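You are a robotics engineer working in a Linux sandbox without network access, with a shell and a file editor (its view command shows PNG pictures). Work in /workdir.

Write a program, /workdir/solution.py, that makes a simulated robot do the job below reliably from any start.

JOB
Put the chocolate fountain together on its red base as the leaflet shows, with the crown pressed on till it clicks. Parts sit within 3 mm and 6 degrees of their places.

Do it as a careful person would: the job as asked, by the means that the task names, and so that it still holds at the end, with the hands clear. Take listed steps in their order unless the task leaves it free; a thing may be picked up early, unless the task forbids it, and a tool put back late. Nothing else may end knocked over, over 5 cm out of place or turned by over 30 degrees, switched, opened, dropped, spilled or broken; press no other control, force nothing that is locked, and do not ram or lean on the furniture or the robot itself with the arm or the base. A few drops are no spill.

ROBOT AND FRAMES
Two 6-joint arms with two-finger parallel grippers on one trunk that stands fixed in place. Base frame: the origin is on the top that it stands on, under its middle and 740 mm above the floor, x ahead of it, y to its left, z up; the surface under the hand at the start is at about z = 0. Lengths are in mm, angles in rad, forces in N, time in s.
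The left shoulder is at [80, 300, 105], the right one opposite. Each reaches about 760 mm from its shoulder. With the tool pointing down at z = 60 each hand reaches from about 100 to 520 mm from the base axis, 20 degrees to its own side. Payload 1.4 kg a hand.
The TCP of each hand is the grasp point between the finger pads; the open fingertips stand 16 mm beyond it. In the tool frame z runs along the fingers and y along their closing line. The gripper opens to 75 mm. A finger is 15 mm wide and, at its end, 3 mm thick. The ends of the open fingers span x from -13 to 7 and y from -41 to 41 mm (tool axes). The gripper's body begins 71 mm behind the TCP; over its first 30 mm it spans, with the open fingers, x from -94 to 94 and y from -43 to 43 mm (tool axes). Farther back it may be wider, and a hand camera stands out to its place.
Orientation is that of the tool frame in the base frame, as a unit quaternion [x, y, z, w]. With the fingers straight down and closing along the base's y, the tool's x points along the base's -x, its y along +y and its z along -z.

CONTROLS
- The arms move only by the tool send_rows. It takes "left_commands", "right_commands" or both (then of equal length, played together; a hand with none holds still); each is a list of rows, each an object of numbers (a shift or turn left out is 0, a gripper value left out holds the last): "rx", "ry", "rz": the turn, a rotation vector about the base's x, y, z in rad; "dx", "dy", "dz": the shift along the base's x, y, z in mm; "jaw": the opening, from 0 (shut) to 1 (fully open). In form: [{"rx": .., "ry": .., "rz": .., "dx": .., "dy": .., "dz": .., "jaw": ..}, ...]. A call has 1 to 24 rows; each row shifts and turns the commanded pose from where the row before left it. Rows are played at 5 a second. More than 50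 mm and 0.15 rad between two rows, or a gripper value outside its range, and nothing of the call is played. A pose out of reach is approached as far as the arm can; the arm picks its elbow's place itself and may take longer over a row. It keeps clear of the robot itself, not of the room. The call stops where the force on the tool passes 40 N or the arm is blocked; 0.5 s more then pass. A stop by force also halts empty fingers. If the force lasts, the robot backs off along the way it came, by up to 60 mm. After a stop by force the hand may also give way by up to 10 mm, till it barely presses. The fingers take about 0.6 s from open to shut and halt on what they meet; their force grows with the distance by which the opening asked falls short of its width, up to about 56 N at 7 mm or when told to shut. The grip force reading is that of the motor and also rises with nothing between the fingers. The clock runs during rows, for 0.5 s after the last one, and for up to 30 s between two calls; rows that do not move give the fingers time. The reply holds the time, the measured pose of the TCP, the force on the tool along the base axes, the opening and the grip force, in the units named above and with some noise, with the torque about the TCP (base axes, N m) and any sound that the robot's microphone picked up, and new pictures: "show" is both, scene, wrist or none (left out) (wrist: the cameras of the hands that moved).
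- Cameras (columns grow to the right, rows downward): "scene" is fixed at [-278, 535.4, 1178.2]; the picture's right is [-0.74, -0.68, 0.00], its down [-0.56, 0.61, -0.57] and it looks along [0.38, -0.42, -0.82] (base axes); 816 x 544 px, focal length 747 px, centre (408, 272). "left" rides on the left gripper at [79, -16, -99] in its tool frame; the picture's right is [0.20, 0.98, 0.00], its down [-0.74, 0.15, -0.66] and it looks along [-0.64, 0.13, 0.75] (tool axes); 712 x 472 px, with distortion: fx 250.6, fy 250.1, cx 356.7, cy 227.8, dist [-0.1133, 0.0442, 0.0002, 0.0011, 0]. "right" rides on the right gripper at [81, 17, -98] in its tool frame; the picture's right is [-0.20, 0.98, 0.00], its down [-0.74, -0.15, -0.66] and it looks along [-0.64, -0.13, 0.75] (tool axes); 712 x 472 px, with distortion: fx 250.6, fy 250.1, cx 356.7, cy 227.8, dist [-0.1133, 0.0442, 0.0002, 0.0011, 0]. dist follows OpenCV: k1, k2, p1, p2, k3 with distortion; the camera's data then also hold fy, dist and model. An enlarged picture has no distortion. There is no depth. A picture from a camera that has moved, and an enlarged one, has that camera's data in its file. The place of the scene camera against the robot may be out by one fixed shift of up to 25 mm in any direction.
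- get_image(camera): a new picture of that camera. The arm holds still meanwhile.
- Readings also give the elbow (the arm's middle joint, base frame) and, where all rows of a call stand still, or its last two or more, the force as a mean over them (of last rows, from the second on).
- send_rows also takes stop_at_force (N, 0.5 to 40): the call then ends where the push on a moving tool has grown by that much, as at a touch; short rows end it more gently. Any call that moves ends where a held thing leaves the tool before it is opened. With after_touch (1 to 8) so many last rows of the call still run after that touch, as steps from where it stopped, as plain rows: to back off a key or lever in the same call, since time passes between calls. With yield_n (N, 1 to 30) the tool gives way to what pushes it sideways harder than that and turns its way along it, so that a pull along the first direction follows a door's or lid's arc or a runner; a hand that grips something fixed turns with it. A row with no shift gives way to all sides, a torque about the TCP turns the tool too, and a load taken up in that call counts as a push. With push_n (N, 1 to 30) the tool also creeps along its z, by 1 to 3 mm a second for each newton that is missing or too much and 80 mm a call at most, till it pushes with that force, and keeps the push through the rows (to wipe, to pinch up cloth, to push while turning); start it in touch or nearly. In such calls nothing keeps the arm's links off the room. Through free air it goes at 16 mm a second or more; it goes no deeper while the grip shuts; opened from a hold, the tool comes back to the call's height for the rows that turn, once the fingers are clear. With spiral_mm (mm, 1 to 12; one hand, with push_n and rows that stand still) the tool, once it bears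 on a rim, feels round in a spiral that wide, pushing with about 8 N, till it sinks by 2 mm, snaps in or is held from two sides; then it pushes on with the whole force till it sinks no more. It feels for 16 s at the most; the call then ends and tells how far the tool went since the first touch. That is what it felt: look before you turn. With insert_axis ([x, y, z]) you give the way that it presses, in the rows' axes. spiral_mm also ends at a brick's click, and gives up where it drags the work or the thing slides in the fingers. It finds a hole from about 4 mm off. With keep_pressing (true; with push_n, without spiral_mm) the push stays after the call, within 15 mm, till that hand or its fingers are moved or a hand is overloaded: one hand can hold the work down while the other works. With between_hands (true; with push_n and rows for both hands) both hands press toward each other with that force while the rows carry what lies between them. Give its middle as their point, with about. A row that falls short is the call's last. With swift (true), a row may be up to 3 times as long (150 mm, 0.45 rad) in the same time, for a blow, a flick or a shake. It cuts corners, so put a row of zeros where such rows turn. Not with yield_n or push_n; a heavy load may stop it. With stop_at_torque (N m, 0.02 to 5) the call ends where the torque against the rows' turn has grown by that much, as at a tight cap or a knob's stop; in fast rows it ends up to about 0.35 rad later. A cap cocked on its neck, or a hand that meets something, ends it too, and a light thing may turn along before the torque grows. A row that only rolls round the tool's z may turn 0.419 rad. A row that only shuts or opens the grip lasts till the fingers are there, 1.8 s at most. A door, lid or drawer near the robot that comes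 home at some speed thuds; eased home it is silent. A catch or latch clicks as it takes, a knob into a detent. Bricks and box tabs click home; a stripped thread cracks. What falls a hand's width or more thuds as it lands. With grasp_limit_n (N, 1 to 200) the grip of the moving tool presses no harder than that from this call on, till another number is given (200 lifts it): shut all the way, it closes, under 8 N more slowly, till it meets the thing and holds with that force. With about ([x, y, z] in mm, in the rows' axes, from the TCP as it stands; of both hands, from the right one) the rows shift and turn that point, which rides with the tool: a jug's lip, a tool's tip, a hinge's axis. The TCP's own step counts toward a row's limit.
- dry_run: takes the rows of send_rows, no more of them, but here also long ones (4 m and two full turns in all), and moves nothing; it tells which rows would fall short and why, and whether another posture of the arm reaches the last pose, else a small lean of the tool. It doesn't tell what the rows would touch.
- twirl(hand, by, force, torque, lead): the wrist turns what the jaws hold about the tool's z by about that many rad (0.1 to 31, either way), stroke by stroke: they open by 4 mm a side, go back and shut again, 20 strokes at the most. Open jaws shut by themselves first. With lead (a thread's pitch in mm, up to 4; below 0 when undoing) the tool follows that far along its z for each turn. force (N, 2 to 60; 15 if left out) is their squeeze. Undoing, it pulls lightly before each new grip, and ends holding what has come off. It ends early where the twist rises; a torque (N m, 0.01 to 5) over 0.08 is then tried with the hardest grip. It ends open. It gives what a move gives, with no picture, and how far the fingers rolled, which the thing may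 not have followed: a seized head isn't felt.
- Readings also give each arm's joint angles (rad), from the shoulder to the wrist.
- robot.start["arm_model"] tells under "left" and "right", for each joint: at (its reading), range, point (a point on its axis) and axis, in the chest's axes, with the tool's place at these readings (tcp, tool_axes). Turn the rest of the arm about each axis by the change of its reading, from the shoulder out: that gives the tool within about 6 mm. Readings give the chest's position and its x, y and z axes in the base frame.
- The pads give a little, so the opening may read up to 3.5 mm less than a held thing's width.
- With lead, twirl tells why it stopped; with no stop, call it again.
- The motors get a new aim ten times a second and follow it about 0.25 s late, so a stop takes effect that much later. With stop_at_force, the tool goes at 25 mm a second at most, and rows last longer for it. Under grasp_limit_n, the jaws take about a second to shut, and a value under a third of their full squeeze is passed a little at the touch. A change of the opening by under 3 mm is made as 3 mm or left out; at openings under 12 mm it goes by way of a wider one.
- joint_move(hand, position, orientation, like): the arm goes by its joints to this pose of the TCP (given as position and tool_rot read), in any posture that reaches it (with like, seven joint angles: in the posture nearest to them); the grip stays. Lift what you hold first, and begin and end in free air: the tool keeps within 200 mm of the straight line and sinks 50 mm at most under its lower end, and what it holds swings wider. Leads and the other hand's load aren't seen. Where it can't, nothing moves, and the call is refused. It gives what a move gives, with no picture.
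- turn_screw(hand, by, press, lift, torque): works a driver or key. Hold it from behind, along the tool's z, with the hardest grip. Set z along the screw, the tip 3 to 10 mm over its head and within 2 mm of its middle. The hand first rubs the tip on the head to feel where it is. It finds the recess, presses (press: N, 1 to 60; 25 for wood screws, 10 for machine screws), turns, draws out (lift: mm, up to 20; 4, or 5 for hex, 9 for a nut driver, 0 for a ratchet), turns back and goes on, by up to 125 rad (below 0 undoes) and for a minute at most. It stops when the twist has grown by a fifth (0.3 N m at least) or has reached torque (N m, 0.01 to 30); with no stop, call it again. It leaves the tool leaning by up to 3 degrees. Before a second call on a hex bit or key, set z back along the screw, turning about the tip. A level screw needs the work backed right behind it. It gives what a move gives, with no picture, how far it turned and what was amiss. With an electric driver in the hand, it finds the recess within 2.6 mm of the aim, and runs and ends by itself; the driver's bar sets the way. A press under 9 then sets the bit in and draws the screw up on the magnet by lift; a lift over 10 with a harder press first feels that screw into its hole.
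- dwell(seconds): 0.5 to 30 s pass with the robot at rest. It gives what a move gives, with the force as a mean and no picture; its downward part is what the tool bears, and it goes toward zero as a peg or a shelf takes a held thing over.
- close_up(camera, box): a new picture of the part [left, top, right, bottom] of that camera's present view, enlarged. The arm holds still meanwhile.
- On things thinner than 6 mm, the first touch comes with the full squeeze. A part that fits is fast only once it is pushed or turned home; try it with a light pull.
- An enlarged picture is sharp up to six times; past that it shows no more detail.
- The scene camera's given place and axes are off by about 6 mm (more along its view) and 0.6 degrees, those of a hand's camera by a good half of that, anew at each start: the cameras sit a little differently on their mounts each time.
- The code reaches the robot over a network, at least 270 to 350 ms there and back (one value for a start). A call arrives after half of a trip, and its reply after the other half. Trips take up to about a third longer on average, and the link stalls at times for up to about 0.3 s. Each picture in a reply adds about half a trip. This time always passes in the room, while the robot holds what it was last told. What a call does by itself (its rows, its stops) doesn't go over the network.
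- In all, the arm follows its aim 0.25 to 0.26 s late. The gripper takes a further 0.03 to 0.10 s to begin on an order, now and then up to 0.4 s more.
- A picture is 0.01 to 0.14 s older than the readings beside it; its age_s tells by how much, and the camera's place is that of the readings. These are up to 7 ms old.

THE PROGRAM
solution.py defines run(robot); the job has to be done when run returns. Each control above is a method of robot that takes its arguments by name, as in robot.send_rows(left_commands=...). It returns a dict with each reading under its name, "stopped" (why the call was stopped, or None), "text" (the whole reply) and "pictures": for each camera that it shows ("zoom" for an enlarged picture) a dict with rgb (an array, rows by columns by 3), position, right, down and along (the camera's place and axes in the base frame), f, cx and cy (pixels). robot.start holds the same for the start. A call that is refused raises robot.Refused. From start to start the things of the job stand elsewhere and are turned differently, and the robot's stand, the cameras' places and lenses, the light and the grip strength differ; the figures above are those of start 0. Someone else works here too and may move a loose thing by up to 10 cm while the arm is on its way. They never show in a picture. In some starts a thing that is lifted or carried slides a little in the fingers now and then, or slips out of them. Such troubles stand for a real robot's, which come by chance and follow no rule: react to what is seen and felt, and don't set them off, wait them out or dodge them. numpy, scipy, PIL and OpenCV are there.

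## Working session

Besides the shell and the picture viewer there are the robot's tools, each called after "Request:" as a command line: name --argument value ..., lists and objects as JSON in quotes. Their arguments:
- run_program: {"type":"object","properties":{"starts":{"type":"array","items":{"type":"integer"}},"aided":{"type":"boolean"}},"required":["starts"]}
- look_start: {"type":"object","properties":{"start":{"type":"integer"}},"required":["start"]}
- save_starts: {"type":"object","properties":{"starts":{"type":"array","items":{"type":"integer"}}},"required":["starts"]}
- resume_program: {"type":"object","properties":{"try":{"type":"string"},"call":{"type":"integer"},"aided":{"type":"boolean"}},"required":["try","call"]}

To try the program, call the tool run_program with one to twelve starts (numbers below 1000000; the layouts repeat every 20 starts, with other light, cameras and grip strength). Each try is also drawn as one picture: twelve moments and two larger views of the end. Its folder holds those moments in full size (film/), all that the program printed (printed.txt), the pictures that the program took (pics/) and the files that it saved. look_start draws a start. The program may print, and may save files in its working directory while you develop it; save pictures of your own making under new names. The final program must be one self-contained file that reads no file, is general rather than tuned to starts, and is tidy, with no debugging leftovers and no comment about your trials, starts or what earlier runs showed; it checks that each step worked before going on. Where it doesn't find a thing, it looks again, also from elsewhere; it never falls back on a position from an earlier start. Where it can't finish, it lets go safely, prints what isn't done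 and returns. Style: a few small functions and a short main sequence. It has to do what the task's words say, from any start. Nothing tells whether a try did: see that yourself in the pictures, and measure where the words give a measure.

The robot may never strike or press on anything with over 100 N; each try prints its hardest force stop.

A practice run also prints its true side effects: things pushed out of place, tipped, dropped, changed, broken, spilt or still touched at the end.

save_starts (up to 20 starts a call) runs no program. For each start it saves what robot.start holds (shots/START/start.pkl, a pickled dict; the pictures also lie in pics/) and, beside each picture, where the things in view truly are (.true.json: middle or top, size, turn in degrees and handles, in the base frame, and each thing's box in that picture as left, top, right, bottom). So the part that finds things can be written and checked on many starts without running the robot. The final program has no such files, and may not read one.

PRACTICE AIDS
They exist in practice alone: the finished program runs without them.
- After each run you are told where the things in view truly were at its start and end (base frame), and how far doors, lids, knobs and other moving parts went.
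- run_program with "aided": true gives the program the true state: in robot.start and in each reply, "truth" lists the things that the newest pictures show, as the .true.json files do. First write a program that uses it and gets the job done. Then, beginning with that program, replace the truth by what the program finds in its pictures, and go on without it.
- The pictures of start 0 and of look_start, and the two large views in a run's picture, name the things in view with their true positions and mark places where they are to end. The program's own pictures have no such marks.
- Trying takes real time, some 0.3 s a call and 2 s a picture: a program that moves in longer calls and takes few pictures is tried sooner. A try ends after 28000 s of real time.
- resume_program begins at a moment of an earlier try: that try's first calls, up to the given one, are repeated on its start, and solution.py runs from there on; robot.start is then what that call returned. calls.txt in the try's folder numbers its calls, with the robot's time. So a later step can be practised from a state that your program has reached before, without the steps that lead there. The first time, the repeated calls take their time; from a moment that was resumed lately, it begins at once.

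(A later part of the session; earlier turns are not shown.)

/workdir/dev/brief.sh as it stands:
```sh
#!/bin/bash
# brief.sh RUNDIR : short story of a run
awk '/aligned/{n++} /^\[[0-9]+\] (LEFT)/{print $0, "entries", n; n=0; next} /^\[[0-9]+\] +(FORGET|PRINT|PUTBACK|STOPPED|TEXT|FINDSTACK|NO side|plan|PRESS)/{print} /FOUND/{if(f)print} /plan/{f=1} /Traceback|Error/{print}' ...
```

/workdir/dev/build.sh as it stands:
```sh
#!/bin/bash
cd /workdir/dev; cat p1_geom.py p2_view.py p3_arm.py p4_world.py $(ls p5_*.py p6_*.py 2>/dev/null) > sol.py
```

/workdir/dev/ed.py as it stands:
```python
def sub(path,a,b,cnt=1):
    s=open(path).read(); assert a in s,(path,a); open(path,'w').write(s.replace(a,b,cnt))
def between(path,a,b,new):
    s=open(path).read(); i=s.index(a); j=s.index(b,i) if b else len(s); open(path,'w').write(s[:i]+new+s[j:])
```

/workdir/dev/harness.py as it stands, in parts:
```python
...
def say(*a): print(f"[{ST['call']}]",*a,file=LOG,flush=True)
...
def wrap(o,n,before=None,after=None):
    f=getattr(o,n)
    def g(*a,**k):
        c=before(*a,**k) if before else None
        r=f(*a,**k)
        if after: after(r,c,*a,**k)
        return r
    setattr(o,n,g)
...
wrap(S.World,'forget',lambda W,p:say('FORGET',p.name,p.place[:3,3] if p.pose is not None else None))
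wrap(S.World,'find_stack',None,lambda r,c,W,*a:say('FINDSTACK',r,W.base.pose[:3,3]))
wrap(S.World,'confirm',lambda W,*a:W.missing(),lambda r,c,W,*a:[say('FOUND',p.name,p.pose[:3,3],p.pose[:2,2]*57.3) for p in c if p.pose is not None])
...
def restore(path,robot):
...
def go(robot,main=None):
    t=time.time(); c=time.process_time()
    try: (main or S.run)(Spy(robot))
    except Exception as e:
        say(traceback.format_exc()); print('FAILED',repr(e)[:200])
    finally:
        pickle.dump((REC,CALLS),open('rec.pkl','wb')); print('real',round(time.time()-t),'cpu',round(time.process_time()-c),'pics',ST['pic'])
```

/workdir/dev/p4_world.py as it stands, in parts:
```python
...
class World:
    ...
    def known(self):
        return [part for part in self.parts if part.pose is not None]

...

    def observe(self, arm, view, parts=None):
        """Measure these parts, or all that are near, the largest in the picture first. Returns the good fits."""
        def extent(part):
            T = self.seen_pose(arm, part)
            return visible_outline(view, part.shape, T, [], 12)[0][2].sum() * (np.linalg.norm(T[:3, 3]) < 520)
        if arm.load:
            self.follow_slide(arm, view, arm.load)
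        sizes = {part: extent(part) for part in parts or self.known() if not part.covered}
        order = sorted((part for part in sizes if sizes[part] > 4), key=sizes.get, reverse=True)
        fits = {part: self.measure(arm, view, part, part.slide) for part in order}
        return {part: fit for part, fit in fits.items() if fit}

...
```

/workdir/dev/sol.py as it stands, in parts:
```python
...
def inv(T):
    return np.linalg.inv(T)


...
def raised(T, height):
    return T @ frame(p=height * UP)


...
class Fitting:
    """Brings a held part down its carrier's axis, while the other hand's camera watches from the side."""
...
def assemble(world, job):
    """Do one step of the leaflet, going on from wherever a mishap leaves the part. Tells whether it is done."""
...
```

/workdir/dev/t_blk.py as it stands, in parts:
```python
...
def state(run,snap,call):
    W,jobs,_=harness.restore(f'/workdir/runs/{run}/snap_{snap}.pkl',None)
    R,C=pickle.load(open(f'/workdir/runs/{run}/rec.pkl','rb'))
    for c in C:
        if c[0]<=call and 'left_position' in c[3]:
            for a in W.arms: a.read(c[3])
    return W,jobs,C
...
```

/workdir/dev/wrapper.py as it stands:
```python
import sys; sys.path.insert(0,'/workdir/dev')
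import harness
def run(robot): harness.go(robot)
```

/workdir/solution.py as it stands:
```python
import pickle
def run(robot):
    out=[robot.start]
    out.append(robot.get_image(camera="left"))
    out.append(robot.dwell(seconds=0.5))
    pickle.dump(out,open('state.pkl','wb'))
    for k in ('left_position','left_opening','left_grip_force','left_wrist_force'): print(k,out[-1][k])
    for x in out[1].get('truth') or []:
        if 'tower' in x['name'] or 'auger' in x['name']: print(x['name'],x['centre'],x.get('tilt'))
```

```bash
cd /workdir/dev; python3 - <<'E'
from ed import sub
sub('p4_world.py','''    def observe(self, arm, view, parts=None):
        """Measure these parts, or all that are near, the largest in the picture first. Returns the good fits."""''','''    def observe(self, arm, view):
        """Measure the parts that are near, the largest in the picture first. Returns the good fits."""''')
sub('p4_world.py','for part in parts or self.known() if not part.covered}','for part in self.known() if not part.covered}')
sub('harness.py',"wrap(S.World,'find_stack'","""def a_slide(r,c,W,arm,view,part):
    if part.pose is not c: say('PRINT SLID',part.name,(S.inv(c)@part.pose)[:3,3])
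wrap(S.World,'follow_slide',lambda W,arm,view,part:part.pose,a_slide)
wrap(S.World,'find_stack'""")
E
bash build.sh
cat > w_far.py <<'E'
import sys; sys.path.insert(0,'/workdir/dev')
import harness; from harness import S, np
SNAP,SIZES,MODE='/workdir/runs/034_start1007/snap_2.pkl',(55,70),'carry'
def main(robot):
    W,jobs,_=harness.restore(SNAP,robot); state={}
    take,ch=S.take,S.check_hold
    def high(job): return job._replace(grip=job.grip+state.get('size',0))
    S.take=lambda W,job,g: take(W,high(job),g)
    def lie(job):
        size=state.pop('size',0)
        if size: job.part.pose=S.raised(job.part.pose,size); harness.say('PRINT LIE',job.part.name,size)
    def ch2(W,job):
        ch(W,high(job))
        if MODE=='carry': lie(job)
    S.check_hold=ch2
    th=S.Fitting.thread
    def th2(F,*a): lie(F.job); th(F,*a)
    S.Fitting.thread=th2
    for job,size in zip(jobs[1:3],SIZES):
        state.update(size=size); print(job.part.name,S.assemble(W,job))
def run(robot): harness.go(robot,main)
E
cp w_far.py ../solution.py; grep SNAP ../runs/034_start1007/log.txt | head -3
```

```text
[10] SNAP 1
[107] SNAP 2
[190] SNAP 3
```

Request:
resume_program --try "034_start1007" --call 107 --aided true

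```text
start 1007: the program ran to its end; ended at 578 s after 257 calls; force stops 0; side effects: none; picture: runs/037_start1007/film.png
truly, at the start (base frame, mm): red fountain base middle [290.0, 150.0, 54.0], turned -90.0 degrees; steel fountain basin middle [307.0, 397.0, 24.0], turned 178.0 degrees; white spiral auger middle [375.0, -90.0, 88.0], turned 180.0 degrees; cream fountain tower middle [375.0, -13.0, 100.0], turned -180.0 degrees; large steel tier middle [260.0, -203.0, 22.0], turned -180.0 degrees; red spacer sleeve middle [375.0, -165.0, 20.0], turned -180.0 degrees; middle steel tier middle [258.0, -50.0, 22.0], turned -180.0 degrees; red spacer sleeve middle [375.0, -238.0, 20.0], turned 180.0 degrees; small steel tier middle [369.0, 554.0, 22.0], turned 178.0 degrees; cream fountain crown middle [254.0, 559.0, 20.0], turned 178.0 degrees; fountain leaflet middle [583.0, 219.0, 133.0], turned -88.0 degrees; brown basin tray middle [309.0, 457.0, 7.0], turned 178.0 degrees; brown tower tray middle [300.0, -125.0, 12.0], turned -180.0 degrees
truly, at the end (base frame, mm): red fountain base middle [290.0, 150.0, 54.0], turned -90.0 degrees; steel fountain basin middle [290.0, 149.0, 89.0], turned 108.0 degrees; white spiral auger middle [290.0, 150.0, 173.0], turned 159.0 degrees; cream fountain tower middle [290.0, 150.0, 169.0], turned -159.0 degrees; large steel tier middle [261.0, -203.0, 22.0], turned -180.0 degrees; red spacer sleeve middle [376.0, -165.0, 20.0], turned -180.0 degrees; middle steel tier middle [258.0, -50.0, 22.0], turned -180.0 degrees; red spacer sleeve middle [376.0, -238.0, 20.0], turned -180.0 degrees; small steel tier middle [369.0, 554.0, 22.0], turned 178.0 degrees; cream fountain crown middle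 [254.0, 559.0, 20.0], turned 178.0 degrees; brown tower tray middle [300.0, -125.0, 12.0], turned -180.0 degrees; brown basin tray middle [309.0, 457.0, 7.0], turned 178.0 degrees; fountain leaflet middle [583.0, 219.0, 133.0], turned -88.0 degrees
[144] the auger has slid too far in the fingers
auger True
[262] the tower has slid too far in the fingers
tower True
real 698 cpu 38 pics 51
```

```bash
cd /workdir/dev; ./brief.sh ../runs/037_start1007; grep -n -B12 -A14 "slid too far" ../runs/037_start1007/log.txt | cut -c1-170 | grep -v "basin\| base " | head -80
```

```text
[107] plan auger right [36.  33.8 63.5] [369.8 -92.4   5.1]
[127] PRINT LIE auger 55
[131] PRINT SLID auger [ -0.    0.2 -54.8]
[131] PUTBACK
[144] PRINT the auger has slid too far in the fingers
[144] plan auger right [36.  63.9 43.5] [368.4 -93.1   5.1]
[221] LEFT auger True rel [-0.1  0.3 90.3] tilt [0.2 0.1] world [282.7 146.1  90.5] [0. 0.] entries 1
[221] plan tower left [ 29.   -5.8 -64.6] [367.9 -16.4   4.9]
[246] PRINT LIE tower 70
[251] PRINT SLID tower [ -0.1  -0.3 -69.9]
[251] PUTBACK
[262] PRINT the tower has slid too far in the fingers
[262] plan tower right [25.  42.5 63.5] [369.3 -17.    4.9]
[364] LEFT tower True rel [-0.5 -0.  73.9] tilt [0.1 0. ] world [283.6 145.8  74.2] [0.2 0. ] entries 2
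37-[131] PUTBACK
38-[134]   travelled right [364.9 -95.  193.4] miss [-2.9 -1.8 -5.5]
39-[136]      step h 22.9 off [0.4 0.1] tilt [ 0.8 -0. ] lag [-2.9 -0.  -2.9] F [0.5 0.  2.4]
40-[137]      step h 10.8 off [-1.8  0.1] tilt [0.9 0.2] lag [-3.9  0.4 -5. ] F [ 2.5 -1.3  1.1]
41-[138]      step h 7.8 off [-1.6  0.3] tilt [0.8 0.1] lag [-3.9  0.6 -5.2] F [ 2.3 -0.9  2. ]
42-[138]   lowered (8, 10, 0.6) True h 7.8 off [-1.6  0.3] tilt [0.8 0.1] lag [-3.9  0.6 -5.2] F [ 2.3 -0.9  2. ]
43-[139]      step h 6.0 off [-1.6 -0.7] tilt [0.7 0. ] lag [-4.1 -0.5 -4.4] F [3.5 0.4 1.5]
44-[140]      step h 1.4 off [-1.5  0.4] tilt [0.4 0.1] lag [-4.8  0.6 -6.5] F [2.4 0.  2.4]
45-[141]      step h 1.1 off [-1.4  0.6] tilt [0.4 0.1] lag [-4.9  1.  -5.1] F [1.3 0.1 2.3]
46-[142]      step h 0.1 off [-1.5 -0.3] tilt [0.4 0.1] lag [-5.   0.4 -4.5] F [ 0.7 -0.4  2.1]
47-[142]   lowered (0, 2.5, 0.6, 5) True h 0.1 off [-1.5 -0.3] tilt [0.4 0.1] lag [-5.   0.4 -4.5] F [ 0.7 -0.4  2.1]
48-[143]   jaws right (52,) -> 52.4 0.0
49:[144] PRINT the auger has slid too far in the fingers
50-[144] plan auger right [36.  63.9 43.5] [368.4 -93.1   5.1]
51-[144]   jaws right (52,) -> 52.4 0.1
52-[146]   travelled right [ 332.4 -166.4  107.8] miss [ 0.   0.4 -0.4]
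53-[148]     fit p6 r first sleeve q0.74 n85 t0.96 s2 sh1.00 ok d [-0.3  2.6 -4.1  0.4  0.3  0.2] sd [2.8 3.2 3.1] at [ 367.5 -166.3    0.8]
54-[148]     fit p6 r tower q0.48 n53 t1.00 s2 sh0.77 ok d [ 1.2 -0.1 -0.1 -0.2 -0.1 -0.1] sd [2.1 0.9 1.1] at [369.5 -14.2   4.7]
56-[148]     fit p6 r middle tier q0.39 n47 t0.63 s1 sh0.84 ok d [-0.3  0.6  0.4  0.   0.  -0.1] sd [1.4 1.1 0.9] at [251.5 -52.7   5.3]
57-[148]     fit p6 r auger q0.41 n45 t0.94 s1 sh1.00 ok d [ 3.2 -0.6 -0.1 -0.1  0.  -7.5] sd [4.9 4.5 1.3] at [370.7 -90.9   5.1]
59-[148]     fit p6 r second sleeve q0.81 n56 t0.92 s2 sh0.49 ok d [-0.6  0.3 -0.2 -0.1 -0.  -0.1] sd [0.9 0.8 0.9] at [ 368.9 -242.3    4.9]
60-[152]     fit p7 r tower q0.64 n155 t1.00 s4 sh0.63 ok d [ 1.   2.   0.1 -0.  -0.1  0.2] sd [1.8 1.1 1.2] at [366.7 -14.4   5. ]
61-[152]     fit p7 r auger q0.63 n152 t0.89 s2 sh0.75 ok d [-0.8  0.6  0.1  0.  -0.1  5.5] sd [2.3 1.6 0.9] at [368.8 -92.4   5.2]
62-[152]     fit p7 r first sleeve q0.79 n103 t0.90 s5 sh0.39 ok d [ 0.2  0.6 -0.5 -0.  -0.1 -0.1] sd [0.9 0.5 0.7] at [ 368.7 -168.1    4.4]
--
227-[251]     fit p29 l tower* q0.71 n132 t1.00 s0 sh0.40 ok d [ 0.1  0.  -0.   0.  -0.   0. ] sd [ 1.7  1.5 21.2] at [331.8  78.6 196.6]
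228-[251] PUTBACK
229-[253]   travelled left [362.1 -15.5 207.7] miss [-2.2  3.8 -4.4]
230-[255]      step h 21.4 off [-0.  -0.5] tilt [ 0.1 -0.2] lag [-2.9  2.3 -3.1] F [ 0.9 -0.4 -0.1]
231-[256]      step h 12.6 off [ 0.5 -1.4] tilt [-0.  -0.1] lag [-2.6  1.7 -1.9] F [-0.1 -0.3  0.4]
232-[257]      step h 7.2 off [ 1.  -0.9] tilt [-0.  -0.2] lag [-2.   1.4 -2.8] F [ 0.6 -1.4  0.6]
233-[257]   lowered (8, 10, 0.6) True h 7.2 off [ 1.  -0.9] tilt [-0.  -0.2] lag [-2.   1.4 -2.8] F [ 0.6 -1.4  0.6]
234-[258]      step h 5.0 off [ 1.4 -1.9] tilt [-0.  -0.1] lag [-1.4  0.2 -2.5] F [0.4 0.2 0.7]
235-[259]      step h 1.0 off [ 0.2 -0.2] tilt [ 0.1 -0.3] lag [-1.8  0.6 -4. ] F [ 1.2 -3.9  0.6]
236-[260]      step h 0.6 off [ 0.9 -0.8] tilt [-0.1 -0. ] lag [-1.6  0.5 -2.8] F [ 2.1 -3.7  1.2]
237-[260]   lowered (0, 2.5, 0.6, 5) True h 0.6 off [ 0.9 -0.8] tilt [-0.1 -0. ] lag [-1.6  0.5 -2.8] F [ 2.1 -3.7  1.2]
238-[261]   jaws left (62,) -> 62.1 0.0
239:[262] PRINT the tower has slid too far in the fingers
240-[262] plan tower right [25.  42.5 63.5] [369.3 -17.    4.9]
241-[266]   travelled left [240.3 426.3 290. ] miss [-1.8  0.3 -1.2]
242-[267]   jaws right (62,) -> 61.4 0.1
243-[269]   travelled right [307.1 -73.9 107.5] miss [-0.2 -1.7 -4.6]
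244-[271]     fit p30 r tower q0.38 n70 t1.00 s1 sh1.00 ok d [ 1.2  1.9 -3.   0.1  0.6  0.1] sd [5.5 5.9 5.2] at [369.2 -14.8   1.8]
247-[271]     fit p30 r middle tier q0.64 n71 t0.49 s4 sh0.38 ok d [ 1.4  0.5  0.3 -0.3  0.   0.1] sd [1.5 1.3 0.7] at [251.4 -52.9   5.4]
248-[271]     fit p30 r first sleeve q0.57 n48 t0.91 s1 sh0.77 ok d [ 0.1 -0.6 -0.5  0.1 -0.  -0.1] sd [1.4 0.9 0.8] at [ 368.8 -169.2    4.3]
249-[271]     fit p30 r auger q0.33 n14 t0.97 s5 sh0.59 ok d [ 3.2  2.4 -0.6  0.   0.1  0.3] sd [1.8 1.6 0.5] at [283.3 149.4  89.9]
250-[274]     fit p31 r tower q0.69 n205 t1.00 s1 sh0.68 ok d [-0.3 -0.6  0.2 -0.2 -0.  -0. ] sd [2.5 1.7 1.6] at [369.8 -17.1   4.8]
253-[277]     fit p32 r tower q0.69 n195 t0.94 s1 sh0.66 ok d [ 0.3 -0.7 -0.8 -0.   0.1  0. ] sd [2.1 1.6 1.2] at [369.1 -17.3   3.6]
```

```bash
cd /workdir/dev; sed "s/(55,70),'carry'/(37,60),'thread'/" w_far.py > ../solution.py; grep "^SNAP" ../solution.py
```

```text
SNAP,SIZES,MODE='/workdir/runs/034_start1007/snap_2.pkl',(37,60),'thread'
```

Request:
resume_program --try "034_start1007" --call 107 --aided true

```text
start 1007: the program ran to its end; ended at 763 s after 590 calls; force stops 0; side effects: none; picture: runs/038_start1007/film.png
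truly, at the start (base frame, mm): red fountain base middle [290.0, 150.0, 54.0], turned -90.0 degrees; steel fountain basin middle [307.0, 397.0, 24.0], turned 178.0 degrees; white spiral auger middle [375.0, -90.0, 88.0], turned 180.0 degrees; cream fountain tower middle [375.0, -13.0, 100.0], turned -180.0 degrees; large steel tier middle [260.0, -203.0, 22.0], turned -180.0 degrees; red spacer sleeve middle [375.0, -165.0, 20.0], turned -180.0 degrees; middle steel tier middle [258.0, -50.0, 22.0], turned -180.0 degrees; red spacer sleeve middle [375.0, -238.0, 20.0], turned 180.0 degrees; small steel tier middle [369.0, 554.0, 22.0], turned 178.0 degrees; cream fountain crown middle [254.0, 559.0, 20.0], turned 178.0 degrees; fountain leaflet middle [583.0, 219.0, 133.0], turned -88.0 degrees; brown basin tray middle [309.0, 457.0, 7.0], turned 178.0 degrees; brown tower tray middle [300.0, -125.0, 12.0], turned -180.0 degrees
truly, at the end (base frame, mm): red fountain base middle [290.0, 150.0, 54.0], turned -90.0 degrees; steel fountain basin middle [290.0, 150.0, 89.0], turned 108.0 degrees; white spiral auger middle [290.0, 150.0, 173.0], turned -151.0 degrees; cream fountain tower middle [384.0, -19.0, 100.0], turned -177.0 degrees; large steel tier middle [260.0, -203.0, 22.0], turned -180.0 degrees; red spacer sleeve middle [375.0, -165.0, 20.0], turned -180.0 degrees; middle steel tier middle [258.0, -50.0, 22.0], turned -180.0 degrees; red spacer sleeve middle [375.0, -238.0, 20.0], turned -180.0 degrees; small steel tier middle [369.0, 554.0, 22.0], turned 178.0 degrees; cream fountain crown middle [254.0, 559.0, 20.0], turned 178.0 degrees; fountain leaflet middle [583.0, 219.0, 133.0], turned -88.0 degrees; brown tower tray middle [300.0, -125.0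, 12.0], turned -180.0 degrees; brown basin tray middle [309.0, 457.0, 7.0], turned 178.0 degrees
auger True
[252] the left arm has no clear way
[378] the right arm has no clear way
[444] the left arm has no clear way
[574] the right arm has no clear way
[635] the left arm has no clear way
[697] the left arm has no clear way
tower False
real 824 cpu 49 pics 41
```

```bash
cd /workdir/dev; ./brief.sh ../runs/038_start1007 200 | awk '/dry run/{n++; if(n%25>2) next} {print}' | head -50; awk '/plan tower/{f++} f==1' ../runs/038_start1007/log.txt | grep -v "dry run\|basin\|sleeve\|tier" | cut -c1-190 | head -50
```

```text
[107] plan auger right [36.  33.8 63.5] [369.8 -92.4   5.1]
[147] PRINT LIE auger 37
[186] LEFT auger True rel [ 0.1  0.2 90.5] tilt [0.  0.1] world [283.1 147.5  90.7] [ 0.1 -0.1] entries 1
[186] plan tower left [ 29.   -5.6 -64.4] [368.3 -14.9   4.9]
[213] PRINT dry run refuses left [281.4 155.2 432.4] row 24: joint 4 at its end (1 is at the shoulder); short by 29.0 mm and 0.14 rad; no clear posture reaches the last pose from here; it does with th
[214] PRINT dry run refuses left [281.4 155.2 432.4] row 24: joint 4 at its end (1 is at the shoulder); short by 29.0 mm and 0.14 rad; no clear posture reaches the last pose from here; it does with th
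[239] PRINT dry run refuses left [281.4 155.2 432.4] row 23: joint 4 at its end (1 is at the shoulder); short by 9.0 mm and 0.052 rad; no clear posture reaches the last pose from here; it does with th
[239] PUTBACK
[252] PRINT the left arm has no clear way
[252] plan tower right [25.  42.7 63.5] [368.4 -15.7   4.8]
[275] PRINT dry run refuses right [281.2 140.  434.3] row 23: the arm can't take that pose from this posture; short by 39.0 mm and 0.0 rad; no clear posture reaches the last pose from here; it does wi
[276] PRINT dry run refuses right [281.2 140.  434.3] row 23: the arm can't take that pose from this posture; short by 39.0 mm and 0.0 rad; no clear posture reaches the last pose from here; it does wi
[300] PRINT dry run refuses right [281.2 140.  434.3] row 24: the arm can't take that pose from this posture; short by 65.0 mm and 0.0 rad; no clear posture reaches the last pose from here; it does wi
[301] PRINT dry run refuses right [281.2 140.  434.3] row 24: the arm can't take that pose from this posture; short by 64.0 mm and 0.0 rad; no clear posture reaches the last pose from here; it does wi
[302] PRINT dry run refuses right [281.2 140.  434.3] row 22: the arm can't take that pose from this posture; short by 62.0 mm and 0.14 rad; no clear posture reaches the last pose from here; it does w
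[326] PRINT dry run refuses right [281.2 140.  434.3] row 24: the arm can't take that pose from this posture; short by 62.0 mm and 0.0 rad; no clear posture reaches the last pose from here; it does wi
[327] PRINT dry run refuses right [281.2 140.  434.3] row 22: the arm can't take that pose from this posture; short by 31.0 mm and 0.07 rad; no clear posture reaches the last pose from here; it does w
[328] PRINT dry run refuses right [281.2 140.  434.3] row 23: the arm can't take that pose from this posture; short by 22.0 mm and 0.0 rad; no clear posture reaches the last pose from here; it does wi
[352] PRINT dry run refuses right [281.2 140.  434.3] row 21: the arm can't take that pose from this posture; short by 11.0 mm and 0.017 rad; no clear posture reaches the last pose from here; it does 
[353] PRINT dry run refuses right [281.2 140.  434.3] row 23: the arm can't take that pose from this posture; short by 40.0 mm and 0.0 rad; no clear posture reaches the last pose from here; it does wi
[354] PRINT dry run refuses right [281.2 140.  434.3] row 23: the arm can't take that pose from this posture; short by 41.0 mm and 0.0 rad; no clear posture reaches the last pose from here; it does wi
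[364] PUTBACK
[378] PRINT the right arm has no clear way
[378] plan tower left [29.  -5.8 -4.3] [368.7 -16.8   4.5]
[415] PRINT dry run refuses left [275.4 148.8 431.5] row 24: joint 4 at its end (1 is at the shoulder); short by 32.0 mm and 0.052 rad; no clear posture reaches the last pose from here; it does with t
[416] PRINT dry run refuses left [275.4 148.8 431.5] row 24: joint 4 at its end (1 is at the shoulder); short by 27.0 mm and 0.052 rad; no clear posture reaches the last pose from here; it does with t
[417] PRINT dry run refuses left [275.4 148.8 431.5] row 24: joint 4 at its end (1 is at the shoulder); short by 25.0 mm and 0.035 rad; no clear posture reaches the last pose from here; it does with t
[430] PUTBACK
[444] PRINT the left arm has no clear way
[444] plan tower right [25.  42.  73.7] [371.9 -18.7   4.4]
[479] PRINT dry run refuses right [280.6 139.4 432.1] row 23: the arm can't take that pose from this posture; short by 30.0 mm and 0.0 rad; no clear posture reaches the last pose from here; it does wi
[480] PRINT dry run refuses right [280.6 139.4 432.1] row 23: the arm can't take that pose from this posture; short by 11.0 mm and 0.0 rad; no clear posture reaches the last pose from here; it does wi
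[481] PRINT dry run refuses right [280.6 139.4 432.1] row 23: the arm can't take that pose from this posture; short by 31.0 mm and 0.0 rad; no clear posture reaches the last pose from here; it does wi
[505] PRINT dry run refuses right [280.6 139.4 432.1] row 24: the arm can't take that pose from this posture; short by 58.0 mm and 0.0 rad; no clear posture reaches the last pose from here; it does wi
[506] PRINT dry run refuses right [280.6 139.4 432.1] row 24: the arm can't take that pose from this posture; short by 57.0 mm and 0.0 rad; no clear posture reaches the last pose from here; it does wi
[507] PRINT dry run refuses right [280.6 139.4 432.1] row 24: the arm can't take that pose from this posture; short by 56.0 mm and 0.0 rad; no clear posture reaches the last pose from here; it does wi
[531] PRINT dry run refuses right [280.6 139.4 432.1] row 23: the arm can't take that pose from this posture; short by 18.0 mm and 0.0 rad; no clear posture reaches the last pose from here; it does wi
[532] PRINT dry run refuses right [280.6 139.4 432.1] row 23: the arm can't take that pose from this posture; short by 18.0 mm and 0.0 rad; no clear posture reaches the last pose from here; it does wi
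[533] PRINT dry run refuses right [280.6 139.4 432.1] row 24: the arm can't take that pose from this posture; short by 56.0 mm and 0.0 rad; no clear posture reaches the last pose from here; it does wi
[557] PRINT dry run refuses right [280.6 139.4 432.1] row 23: the arm can't take that pose from this posture; short by 34.0 mm and 0.0 rad; no clear posture reaches the last pose from here; it does wi
[558] PRINT dry run refuses right [280.6 139.4 432.1] row 23: the arm can't take that pose from this posture; short by 13.0 mm and 0.0 rad; no clear posture reaches the last pose from here; it does wi
[559] PRINT dry run refuses right [280.6 139.4 432.1] row 23: the arm can't take that pose from this posture; short by 11.0 mm and 0.0 rad; no clear posture reaches the last pose from here; it does wi
[561] PUTBACK
[574] PRINT the right arm has no clear way
[574] plan tower left [ 29.   -5.6 -64.3] [372.2 -18.2   4.5]
[615] PRINT dry run refuses left [279.  155.8 434. ] row 24: joint 4 at its end (1 is at the shoulder); short by 26.0 mm and 0.122 rad; no clear posture reaches the last pose from here; it does with t
[616] PRINT dry run refuses left [279.  155.8 434. ] row 24: joint 4 at its end (1 is at the shoulder); short by 22.0 mm and 0.07 rad; no clear posture reaches the last pose from here; it does with th
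[617] PRINT dry run refuses left [279.  155.8 434. ] row 24: joint 4 at its end (1 is at the shoulder); short by 30.0 mm and 0.157 rad; no clear posture reaches the last pose from here; it does with t
[622] PUTBACK
[635] PRINT the left arm has no clear way
[186] plan tower left [ 29.   -5.6 -64.4] [368.3 -14.9   4.9]
[189]   travelled right [ 240.3 -426.1  290. ] miss [ 1.1 -2.3 -0.5]
[190]   jaws left (62,) -> 61.9 0.1
[194]   travelled left [285.4  -6.6 168.3] miss [ 0.4  0.1 -1.5]
[196]     fit p18 l tower q0.64 n106 t1.00 s2 sh0.90 ok d [ 4.   0.8 -1.1 -0.1  0.1  0.3] sd [2.7 2.  1.3] at [372.5 -14.3   3.8]
[196]     fit p18 l base q0.61 n12 t0.89 s1 sh0.09 ok d [ 0.3  0.8 -0.1  0.1  0.1  0. ] sd [1.1 1.3 1.1] at [283.7 148.3   0.1]
[196]     fit p18 l auger q0.29 n25 t0.99 s1 sh0.74 ok d [ 0.7  1.2 -0.4 -0.1 -0.   0.2] sd [1.1 1.2 0.6] at [284.3 148.6  90.2]
[201]     fit p19 l tower q0.74 n209 t1.00 s1 sh0.66 ok d [-2.  -1.2  0.3 -0.1  0.  -0. ] sd [2.2 1.8 1.4] at [368.  -16.7   5.1]
[205]     fit p20 l tower q0.71 n211 t1.00 s1 sh0.65 ok d [ 1.7  1.3 -0.9  0.   0.   0. ] sd [2.  1.7 1.2] at [369.9 -14.5   3.9]
[207]   jaws left (0,) -> 31.1 50.3
[207] TAKE tower 31.1 [128.9   0.3  81.5] [0.1 0.1]
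[210]     fit p21 l tower* q0.68 n158 t1.00 s0 sh0.49 ok d [ 1.2 -0.5 -0.1 -0.  -0.3  0. ] sd [ 2.2  2.  15.2] at [370.7 -19.   44. ]
[210]     fit p21 l tower* q0.69 n159 t1.00 s0 sh0.49 ok d [ 1.2 -0.5 -0.1 -0.  -0.3  0. ] sd [1.9 1.7 2.4] at [370.6 -19.1  44. ]
[210]     fit p21 l tower* q0.68 n158 t1.00 s0 sh0.49 ok d [ 1.2 -0.5 -0.1 -0.  -0.3  0. ] sd [ 2.2  2.  15.2] at [370.7 -19.   44. ]
[210]  HOLD 31.1 [128.3  -0.   82.3] [370.4 -19.   44.3] [-0.2  0.2]
[239] PUTBACK
[241]   travelled left [360.4 -14.1 197. ] miss [ 0.  -2.1 -2.9]
[245]      step h 20.9 off [ 0.2 -1.2] tilt [ 0.2 -0.1] lag [-2.1  1.4 -3.6] F [-0.1 -2.   0.6]
[246]      step h 12.2 off [ 0.8 -1.8] tilt [0.1 0. ] lag [-1.6  0.8 -2.3] F [-0.4  0.3  0.4]
[247]      step h 6.1 off [-1.  -1.7] tilt [ 0.2 -0.1] lag [-2.7 -0.  -4.2] F [ 1.5 -1.3  0.7]
[247]   lowered (8, 10, 0.6) True h 6.1 off [-1.  -1.7] tilt [ 0.2 -0.1] lag [-2.7 -0.  -4.2] F [ 1.5 -1.3  0.7]
[248]      step h 4.1 off [-0.  -1.3] tilt [0.2 0.1] lag [-1.9  0.3 -3.7] F [-1.  -0.2  0. ]
[249]      step h 1.4 off [-0.8 -1.1] tilt [0.2 0.1] lag [-2.5  0.2 -3.9] F [ 0.4 -2.1  1.3]
[250]      step h 0.6 off [-0.6 -0.9] tilt [0.2 0.2] lag [-2.3  0.5 -3. ] F [ 0.8 -0.7  0.2]
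[250]   lowered (0, 2.5, 0.6, 5) True h 0.6 off [-0.6 -0.9] tilt [0.2 0.2] lag [-2.3  0.5 -3. ] F [ 0.8 -0.7  0.2]
[251]   jaws left (62,) -> 62.1 0.0
[252] PRINT the left arm has no clear way
```

```bash
cp /workdir/dev/wrapper.py /workdir/solution.py
```

```text
(no output)
```

Request:
run_program --starts '[1012,1013,1014,1015,1016,1017,1018,1019,1022,1025,1027,1028]'

```text
start 1012: the program ran to its end; ended at 1152 s after 767 calls; force stops 0; side effects: none; picture: runs/039_start1012/film.png
truly, at the start (base frame, mm): red fountain base middle [290.0, -50.0, 54.0], turned -90.0 degrees; steel fountain basin middle [312.0, 190.0, 24.0], turned -178.0 degrees; white spiral auger middle [375.0, -290.0, 88.0], turned 180.0 degrees; cream fountain tower middle [375.0, -213.0, 100.0], turned -180.0 degrees; large steel tier middle [260.0, -403.0, 22.0], turned -180.0 degrees; red spacer sleeve middle [375.0, -365.0, 20.0], turned -180.0 degrees; middle steel tier middle [258.0, -250.0, 22.0], turned -180.0 degrees; red spacer sleeve middle [375.0, -438.0, 20.0], turned 180.0 degrees; small steel tier middle [362.0, 351.0, 22.0], turned -178.0 degrees; cream fountain crown middle [247.0, 348.0, 20.0], turned -178.0 degrees; brown basin tray middle [310.0, 250.0, 7.0], turned -178.0 degrees; brown tower tray middle [300.0, -325.0, 12.0], turned -180.0 degrees; fountain leaflet middle [566.0, -90.0, 133.0], turned -95.0 degrees
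truly, at the end (base frame, mm): steel fountain basin middle [290.0, -51.0, 89.0], turned 149.0 degrees; cream fountain tower middle [291.0, -51.0, 169.0], turned -179.0 degrees; large steel tier middle [291.0, -52.0, 138.0], turned -156.0 degrees; middle steel tier middle [291.0, -52.0, 184.0], turned -107.0 degrees; small steel tier middle [291.0, -52.0, 230.0], turned 85.0 degrees; cream fountain crown middle [291.0, -51.0, 264.0], turned 72.0 degrees; brown tower tray middle [300.0, -325.0, 12.0], turned 180.0 degrees; brown basin tray middle [310.0, 250.0, 7.0], turned -178.0 degrees
[767] The fountain is put together.
real 2037 cpu 116 pics 159

start 1013: the program ran to its end; ended at 1348 s after 865 calls; force stops 0; side effects: none; picture: runs/039_start1013/film.png
truly, at the start (base frame, mm): red fountain base middle [290.0, 200.0, 54.0], turned -90.0 degrees; steel fountain basin middle [337.0, 452.0, 24.0], turned -171.0 degrees; white spiral auger middle [375.0, -40.0, 88.0], turned 180.0 degrees; cream fountain tower middle [375.0, 37.0, 100.0], turned -180.0 degrees; large steel tier middle [260.0, -153.0, 22.0], turned -180.0 degrees; red spacer sleeve middle [375.0, -115.0, 20.0], turned -180.0 degrees; middle steel tier middle [258.0, 0.0, 22.0], turned -180.0 degrees; red spacer sleeve middle [375.0, -188.0, 20.0], turned 180.0 degrees; small steel tier middle [366.0, 619.0, 22.0], turned -171.0 degrees; cream fountain crown middle [253.0, 601.0, 20.0], turned -171.0 degrees; fountain leaflet middle [586.0, 154.0, 133.0], turned -90.0 degrees; brown basin tray middle [328.0, 511.0, 7.0], turned -171.0 degrees; brown tower tray middle [300.0, -75.0, 12.0], turned -180.0 degrees
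truly, at the end (base frame, mm): red fountain base middle [290.0, 200.0, 54.0], turned -90.0 degrees; steel fountain basin middle [291.0, 200.0, 89.0], turned 149.0 degrees; cream fountain tower middle [291.0, 200.0, 169.0], turned 137.0 degrees; large steel tier middle [292.0, 200.0, 138.0], turned 172.0 degrees; middle steel tier middle [292.0, 200.0, 184.0], turned -176.0 degrees; small steel tier middle [292.0, 199.0, 230.0], turned 98.0 degrees; cream fountain crown middle [291.0, 200.0, 264.0], turned 109.0 degrees; brown basin tray middle [328.0, 512.0, 7.0], turned -171.0 degrees
[105] the basin is not seen in the fingers
[865] The fountain is put together.
real 2370 cpu 127 pics 184

start 1014: the program ran to its end; ended at 1172 s after 777 calls; force stops 0; side effects: none; picture: runs/039_start1014/film.png
truly, at the start (base frame, mm): red fountain base middle [290.0, -50.0, 54.0], turned -90.0 degrees; steel fountain basin middle [300.0, 165.0, 24.0], turned 180.0 degrees; white spiral auger middle [375.0, -290.0, 88.0], turned 180.0 degrees; cream fountain tower middle [375.0, -213.0, 100.0], turned -180.0 degrees; large steel tier middle [260.0, -403.0, 22.0], turned -180.0 degrees; red spacer sleeve middle [375.0, -365.0, 20.0], turned -180.0 degrees; middle steel tier middle [258.0, -250.0, 22.0], turned -180.0 degrees; red spacer sleeve middle [375.0, -438.0, 20.0], turned 180.0 degrees; small steel tier middle [355.0, 325.0, 22.0], turned -180.0 degrees; cream fountain crown middle [240.0, 325.0, 20.0], turned 180.0 degrees; brown tower tray middle [300.0, -325.0, 12.0], turned -180.0 degrees; brown basin tray middle [300.0, 225.0, 7.0], turned -180.0 degrees; fountain leaflet middle [562.0, -58.0, 133.0], turned -90.0 degrees
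truly, at the end (base frame, mm): red fountain base middle [290.0, -50.0, 54.0], turned -90.0 degrees; steel fountain basin middle [290.0, -51.0, 89.0], turned 153.0 degrees; cream fountain tower middle [290.0, -52.0, 169.0], turned -178.0 degrees; large steel tier middle [289.0, -52.0, 138.0], turned -153.0 degrees; middle steel tier middle [290.0, -52.0, 184.0], turned -107.0 degrees; small steel tier middle [291.0, -52.0, 230.0], turned 89.0 degrees; cream fountain crown middle [290.0, -52.0, 264.0], turned 78.0 degrees; brown tower tray middle [300.0, -325.0, 12.0], turned 180.0 degrees; brown basin tray middle [300.0, 225.0, 7.0], turned 180.0 degrees
[777] The fountain is put together.
real 2225 cpu 112 pics 161

start 1015: the program ran to its end; ended at 1269 s after 798 calls; force stops 0; side effects: none; picture: runs/039_start1015/film.png
truly, at the start (base frame, mm): red fountain base middle [290.0, 100.0, 54.0], turned -90.0 degrees; steel fountain basin middle [300.0, 315.0, 24.0], turned 180.0 degrees; white spiral auger middle [375.0, -140.0, 88.0], turned 180.0 degrees; cream fountain tower middle [375.0, -63.0, 100.0], turned -180.0 degrees; large steel tier middle [260.0, -253.0, 22.0], turned -180.0 degrees; red spacer sleeve middle [375.0, -215.0, 20.0], turned -180.0 degrees; middle steel tier middle [258.0, -100.0, 22.0], turned -180.0 degrees; red spacer sleeve middle [375.0, -288.0, 20.0], turned 180.0 degrees; small steel tier middle [355.0, 475.0, 22.0], turned -180.0 degrees; cream fountain crown middle [240.0, 475.0, 20.0], turned 180.0 degrees; brown basin tray middle [300.0, 375.0, 7.0], turned -180.0 degrees; fountain leaflet middle [572.0, 191.0, 133.0], turned -96.0 degrees; brown tower tray middle [300.0, -175.0, 12.0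], turned -180.0 degrees
truly, at the end (base frame, mm): red fountain base middle [290.0, 100.0, 54.0], turned -90.0 degrees; steel fountain basin middle [290.0, 101.0, 89.0], turned 84.0 degrees; cream fountain tower middle [291.0, 101.0, 169.0], turned 129.0 degrees; middle steel tier middle [292.0, 101.0, 184.0], turned -176.0 degrees; small steel tier middle [292.0, 101.0, 230.0], turned 95.0 degrees; cream fountain crown middle [291.0, 101.0, 264.0], turned 112.0 degrees; brown basin tray middle [300.0, 375.0, 7.0], turned -180.0 degrees; brown tower tray middle [300.0, -175.0, 12.0], turned 180.0 degrees; fountain leaflet middle [572.0, 191.0, 133.0], turned -96.0 degrees
[798] The fountain is put together.
real 2182 cpu 117 pics 164

start 1016: the program ran to its end; ended at 1138 s after 767 calls; force stops 0; side effects: none; picture: runs/039_start1016/film.png
truly, at the start (base frame, mm): red fountain base middle [290.0, -50.0, 54.0], turned -90.0 degrees; steel fountain basin middle [318.0, 195.0, 24.0], turned -178.0 degrees; white spiral auger middle [375.0, -290.0, 88.0], turned 180.0 degrees; cream fountain tower middle [375.0, -213.0, 100.0], turned -180.0 degrees; large steel tier middle [260.0, -403.0, 22.0], turned -180.0 degrees; red spacer sleeve middle [375.0, -365.0, 20.0], turned -180.0 degrees; middle steel tier middle [258.0, -250.0, 22.0], turned -180.0 degrees; red spacer sleeve middle [375.0, -438.0, 20.0], turned 180.0 degrees; small steel tier middle [367.0, 357.0, 22.0], turned -178.0 degrees; cream fountain crown middle [252.0, 353.0, 20.0], turned -178.0 degrees; brown basin tray middle [316.0, 255.0, 7.0], turned -178.0 degrees; brown tower tray middle [300.0, -325.0, 12.0], turned -180.0 degrees; fountain leaflet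 middle [571.0, -70.0, 133.0], turned -93.0 degrees
truly, at the end (base frame, mm): red fountain base middle [290.0, -50.0, 54.0], turned -90.0 degrees; steel fountain basin middle [290.0, -51.0, 89.0], turned 158.0 degrees; cream fountain tower middle [290.0, -50.0, 169.0], turned -177.0 degrees; large steel tier middle [291.0, -50.0, 138.0], turned -164.0 degrees; middle steel tier middle [291.0, -51.0, 184.0], turned -107.0 degrees; small steel tier middle [290.0, -51.0, 230.0], turned 83.0 degrees; cream fountain crown middle [290.0, -50.0, 264.0], turned 69.0 degrees; brown tower tray middle [301.0, -325.0, 12.0], turned 180.0 degrees; brown basin tray middle [316.0, 255.0, 7.0], turned -178.0 degrees
[767] The fountain is put together.
real 2036 cpu 114 pics 165

start 1017: the program ran to its end; ended at 1202 s after 790 calls; force stops 0; side effects: none; picture: runs/039_start1017/film.png
truly, at the start (base frame, mm): red fountain base middle [290.0, 150.0, 54.0], turned -90.0 degrees; steel fountain basin middle [301.0, 428.0, 24.0], turned -180.0 degrees; white spiral auger middle [375.0, -90.0, 88.0], turned 180.0 degrees; cream fountain tower middle [375.0, -13.0, 100.0], turned -180.0 degrees; large steel tier middle [260.0, -203.0, 22.0], turned -180.0 degrees; red spacer sleeve middle [375.0, -165.0, 20.0], turned -180.0 degrees; middle steel tier middle [258.0, -50.0, 22.0], turned -180.0 degrees; red spacer sleeve middle [375.0, -238.0, 20.0], turned 180.0 degrees; small steel tier middle [355.0, 589.0, 22.0], turned -180.0 degrees; cream fountain crown middle [240.0, 588.0, 20.0], turned -180.0 degrees; fountain leaflet middle [579.0, 197.0, 133.0], turned -83.0 degrees; brown tower tray middle [300.0, -125.0, 12.0], turned -180.0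 degrees; brown basin tray middle [301.0, 488.0, 7.0], turned -180.0 degrees
truly, at the end (base frame, mm): red fountain base middle [290.0, 150.0, 54.0], turned -90.0 degrees; steel fountain basin middle [290.0, 151.0, 89.0], turned 141.0 degrees; cream fountain tower middle [289.0, 151.0, 169.0], turned 173.0 degrees; large steel tier middle [290.0, 152.0, 138.0], turned -145.0 degrees; middle steel tier middle [289.0, 151.0, 184.0], turned -163.0 degrees; small steel tier middle [289.0, 151.0, 230.0], turned 103.0 degrees; cream fountain crown middle [289.0, 151.0, 264.0], turned 91.0 degrees; brown basin tray middle [301.0, 488.0, 7.0], turned -180.0 degrees; brown tower tray middle [300.0, -125.0, 12.0], turned -180.0 degrees
[790] The fountain is put together.
real 2154 cpu 102 pics 156

start 1018: the program ran to its end; ended at 1227 s after 796 calls; force stops 0; side effects: none; picture: runs/039_start1018/film.png
truly, at the start (base frame, mm): red fountain base middle [290.0, 150.0, 54.0], turned -90.0 degrees; steel fountain basin middle [307.0, 372.0, 24.0], turned 180.0 degrees; white spiral auger middle [375.0, -90.0, 88.0], turned 180.0 degrees; cream fountain tower middle [375.0, -13.0, 100.0], turned -180.0 degrees; large steel tier middle [260.0, -203.0, 22.0], turned -180.0 degrees; red spacer sleeve middle [375.0, -165.0, 20.0], turned -180.0 degrees; middle steel tier middle [258.0, -50.0, 22.0], turned -180.0 degrees; red spacer sleeve middle [375.0, -238.0, 20.0], turned 180.0 degrees; small steel tier middle [362.0, 532.0, 22.0], turned 180.0 degrees; cream fountain crown middle [247.0, 532.0, 20.0], turned 180.0 degrees; brown basin tray middle [307.0, 432.0, 7.0], turned 180.0 degrees; fountain leaflet middle [591.0, 207.0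, 133.0], turned -94.0 degrees; brown tower tray middle [300.0, -125.0, 12.0], turned -180.0 degrees
truly, at the end (base frame, mm): red fountain base middle [290.0, 150.0, 54.0], turned -90.0 degrees; steel fountain basin middle [290.0, 150.0, 89.0], turned 79.0 degrees; white spiral auger middle [290.0, 150.0, 173.0], turned -149.0 degrees; cream fountain tower middle [291.0, 150.0, 169.0], turned 121.0 degrees; large steel tier middle [291.0, 149.0, 138.0], turned -102.0 degrees; middle steel tier middle [292.0, 150.0, 184.0], turned 179.0 degrees; small steel tier middle [292.0, 150.0, 230.0], turned 108.0 degrees; cream fountain crown middle [291.0, 150.0, 264.0], turned 95.0 degrees; brown basin tray middle [307.0, 432.0, 7.0], turned 180.0 degrees; brown tower tray middle [300.0, -125.0, 12.0], turned -180.0 degrees
[796] The fountain is put together.
real 2194 cpu 114 pics 162

start 1019: the program ran to its end; ended at 1104 s after 734 calls; force stops 0; side effects: none; picture: runs/039_start1019/film.png
truly, at the start (base frame, mm): red fountain base middle [290.0, -50.0, 54.0], turned -90.0 degrees; steel fountain basin middle [319.0, 177.0, 24.0], turned -178.0 degrees; white spiral auger middle [375.0, -290.0, 88.0], turned 180.0 degrees; cream fountain tower middle [375.0, -213.0, 100.0], turned -180.0 degrees; large steel tier middle [260.0, -403.0, 22.0], turned -180.0 degrees; red spacer sleeve middle [375.0, -365.0, 20.0], turned -180.0 degrees; middle steel tier middle [258.0, -250.0, 22.0], turned -180.0 degrees; red spacer sleeve middle [375.0, -438.0, 20.0], turned 180.0 degrees; small steel tier middle [369.0, 339.0, 22.0], turned -178.0 degrees; cream fountain crown middle [254.0, 335.0, 20.0], turned -178.0 degrees; brown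 basin tray middle [317.0, 237.0, 7.0], turned -178.0 degrees; brown tower tray middle [300.0, -325.0, 12.0], turned -180.0 degrees; fountain leaflet middle [593.0, -32.0, 133.0], turned -90.0 degrees
truly, at the end (base frame, mm): steel fountain basin middle [290.0, -50.0, 89.0], turned 150.0 degrees; cream fountain tower middle [290.0, -51.0, 169.0], turned -179.0 degrees; large steel tier middle [290.0, -52.0, 138.0], turned -153.0 degrees; middle steel tier middle [290.0, -52.0, 184.0], turned -108.0 degrees; small steel tier middle [289.0, -52.0, 230.0], turned 87.0 degrees; cream fountain crown middle [290.0, -51.0, 264.0], turned 78.0 degrees; brown tower tray middle [301.0, -325.0, 12.0], turned 180.0 degrees; brown basin tray middle [317.0, 237.0, 7.0], turned -178.0 degrees
[734] The fountain is put together.
real 2029 cpu 117 pics 157

start 1022: the program ran to its end; ended at 1288 s after 811 calls; force stops 0; side effects: none; picture: runs/039_start1022/film.png
truly, at the start (base frame, mm): red fountain base middle [290.0, 200.0, 54.0], turned -90.0 degrees; steel fountain basin middle [332.0, 430.0, 24.0], turned -173.0 degrees; white spiral auger middle [375.0, -40.0, 88.0], turned 180.0 degrees; cream fountain tower middle [375.0, 37.0, 100.0], turned -180.0 degrees; large steel tier middle [260.0, -153.0, 22.0], turned -180.0 degrees; red spacer sleeve middle [375.0, -115.0, 20.0], turned -180.0 degrees; middle steel tier middle [258.0, 0.0, 22.0], turned -180.0 degrees; red spacer sleeve middle [375.0, -188.0, 20.0], turned 180.0 degrees; small steel tier middle [368.0, 596.0, 22.0], turned -173.0 degrees; cream fountain crown middle [253.0, 582.0, 20.0], turned -173.0 degrees; fountain leaflet middle [583.0, 175.0, 133.0], turned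 -90.0 degrees; brown basin tray middle [325.0, 490.0, 7.0], turned -173.0 degrees; brown tower tray middle [300.0, -75.0, 12.0], turned -180.0 degrees
truly, at the end (base frame, mm): red fountain base middle [290.0, 200.0, 54.0], turned -90.0 degrees; steel fountain basin middle [290.0, 200.0, 89.0], turned 169.0 degrees; cream fountain tower middle [290.0, 199.0, 169.0], turned 140.0 degrees; large steel tier middle [291.0, 199.0, 138.0], turned 171.0 degrees; middle steel tier middle [290.0, 200.0, 184.0], turned -148.0 degrees; small steel tier middle [290.0, 199.0, 230.0], turned 130.0 degrees; cream fountain crown middle [290.0, 199.0, 264.0], turned 109.0 degrees; brown basin tray middle [325.0, 490.0, 7.0], turned -173.0 degrees
[811] The fountain is put together.
real 2386 cpu 111 pics 167

start 1025: the program ran to its end; ended at 1305 s after 825 calls; force stops 0; side effects: none; picture: runs/039_start1025/film.png
truly, at the start (base frame, mm): red fountain base middle [290.0, 150.0, 54.0], turned -90.0 degrees; steel fountain basin middle [300.0, 365.0, 24.0], turned 180.0 degrees; white spiral auger middle [375.0, -90.0, 88.0], turned 180.0 degrees; cream fountain tower middle [375.0, -13.0, 100.0], turned -180.0 degrees; large steel tier middle [260.0, -203.0, 22.0], turned -180.0 degrees; red spacer sleeve middle [375.0, -165.0, 20.0], turned -180.0 degrees; middle steel tier middle [258.0, -50.0, 22.0], turned -180.0 degrees; red spacer sleeve middle [375.0, -238.0, 20.0], turned 180.0 degrees; small steel tier middle [355.0, 525.0, 22.0], turned -180.0 degrees; cream fountain crown middle [240.0, 525.0, 20.0], turned 180.0 degrees; brown basin tray middle [300.0, 425.0, 7.0], turned -180.0 degrees; fountain leaflet middle [558.0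, 132.0, 133.0], turned -90.0 degrees; brown tower tray middle [300.0, -125.0, 12.0], turned -180.0 degrees
truly, at the end (base frame, mm): red fountain base middle [290.0, 150.0, 54.0], turned -90.0 degrees; steel fountain basin middle [290.0, 151.0, 89.0], turned -178.0 degrees; cream fountain tower middle [291.0, 150.0, 169.0], turned 172.0 degrees; large steel tier middle [291.0, 150.0, 138.0], turned -173.0 degrees; middle steel tier middle [291.0, 150.0, 184.0], turned 155.0 degrees; small steel tier middle [291.0, 151.0, 230.0], turned 103.0 degrees; cream fountain crown middle [291.0, 150.0, 264.0], turned 97.0 degrees; brown basin tray middle [300.0, 425.0, 7.0], turned 180.0 degrees; brown tower tray middle [300.0, -125.0, 12.0], turned -180.0 degrees
[501] the middle tier slipped out of the fingers
[825] The fountain is put together.
real 2324 cpu 117 pics 166

start 1027: the program ran to its end; ended at 1257 s after 797 calls; force stops 0; side effects: none; picture: runs/039_start1027/film.png
truly, at the start (base frame, mm): red fountain base middle [290.0, 150.0, 54.0], turned -90.0 degrees; steel fountain basin middle [307.0, 397.0, 24.0], turned 178.0 degrees; white spiral auger middle [375.0, -90.0, 88.0], turned 180.0 degrees; cream fountain tower middle [375.0, -13.0, 100.0], turned -180.0 degrees; large steel tier middle [260.0, -203.0, 22.0], turned -180.0 degrees; red spacer sleeve middle [375.0, -165.0, 20.0], turned -180.0 degrees; middle steel tier middle [258.0, -50.0, 22.0], turned -180.0 degrees; red spacer sleeve middle [375.0, -238.0, 20.0], turned 180.0 degrees; small steel tier middle [369.0, 554.0, 22.0], turned 178.0 degrees; cream fountain crown middle [254.0, 559.0, 20.0], turned 178.0 degrees; fountain leaflet middle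 [583.0, 219.0, 133.0], turned -88.0 degrees; brown basin tray middle [309.0, 457.0, 7.0], turned 178.0 degrees; brown tower tray middle [300.0, -125.0, 12.0], turned -180.0 degrees
truly, at the end (base frame, mm): red fountain base middle [290.0, 150.0, 54.0], turned -90.0 degrees; steel fountain basin middle [290.0, 149.0, 89.0], turned 111.0 degrees; cream fountain tower middle [290.0, 149.0, 169.0], turned 122.0 degrees; large steel tier middle [291.0, 149.0, 138.0], turned 166.0 degrees; middle steel tier middle [291.0, 149.0, 184.0], turned -171.0 degrees; small steel tier middle [290.0, 149.0, 230.0], turned 100.0 degrees; cream fountain crown middle [290.0, 149.0, 264.0], turned 90.0 degrees; brown basin tray middle [309.0, 457.0, 7.0], turned 178.0 degrees; brown tower tray middle [300.0, -125.0, 12.0], turned -180.0 degrees; fountain leaflet middle [583.0, 219.0, 133.0], turned -88.0 degrees
[301] the large tier slipped out of the fingers
[797] The fountain is put together.
real 2178 cpu 109 pics 165

start 1028: the program ran to its end; ended at 1160 s after 777 calls; force stops 0; side effects: none; picture: runs/039_start1028/film.png
truly, at the start (base frame, mm): red fountain base middle [290.0, 100.0, 54.0], turned -90.0 degrees; steel fountain basin middle [318.0, 333.0, 24.0], turned -176.0 degrees; white spiral auger middle [375.0, -140.0, 88.0], turned 180.0 degrees; cream fountain tower middle [375.0, -63.0, 100.0], turned -180.0 degrees; large steel tier middle [260.0, -253.0, 22.0], turned -180.0 degrees; red spacer sleeve middle [375.0, -215.0, 20.0], turned -180.0 degrees; middle steel tier middle [258.0, -100.0, 22.0], turned -180.0 degrees; red spacer sleeve middle [375.0, -288.0, 20.0], turned 180.0 degrees; small steel tier middle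 [362.0, 496.0, 22.0], turned -176.0 degrees; cream fountain crown middle [248.0, 489.0, 20.0], turned -176.0 degrees; brown basin tray middle [314.0, 393.0, 7.0], turned -176.0 degrees; brown tower tray middle [300.0, -175.0, 12.0], turned -180.0 degrees; fountain leaflet middle [563.0, 124.0, 133.0], turned -91.0 degrees
truly, at the end (base frame, mm): red fountain base middle [290.0, 100.0, 54.0], turned -90.0 degrees; cream fountain tower middle [291.0, 99.0, 169.0], turned -168.0 degrees; middle steel tier middle [292.0, 99.0, 184.0], turned -165.0 degrees; small steel tier middle [292.0, 99.0, 230.0], turned 100.0 degrees; cream fountain crown middle [291.0, 99.0, 264.0], turned 97.0 degrees; brown basin tray middle [314.0, 393.0, 7.0], turned -176.0 degrees; brown tower tray middle [300.0, -175.0, 12.0], turned -180.0 degrees
[777] The fountain is put together.
real 2128 cpu 111 pics 165
```

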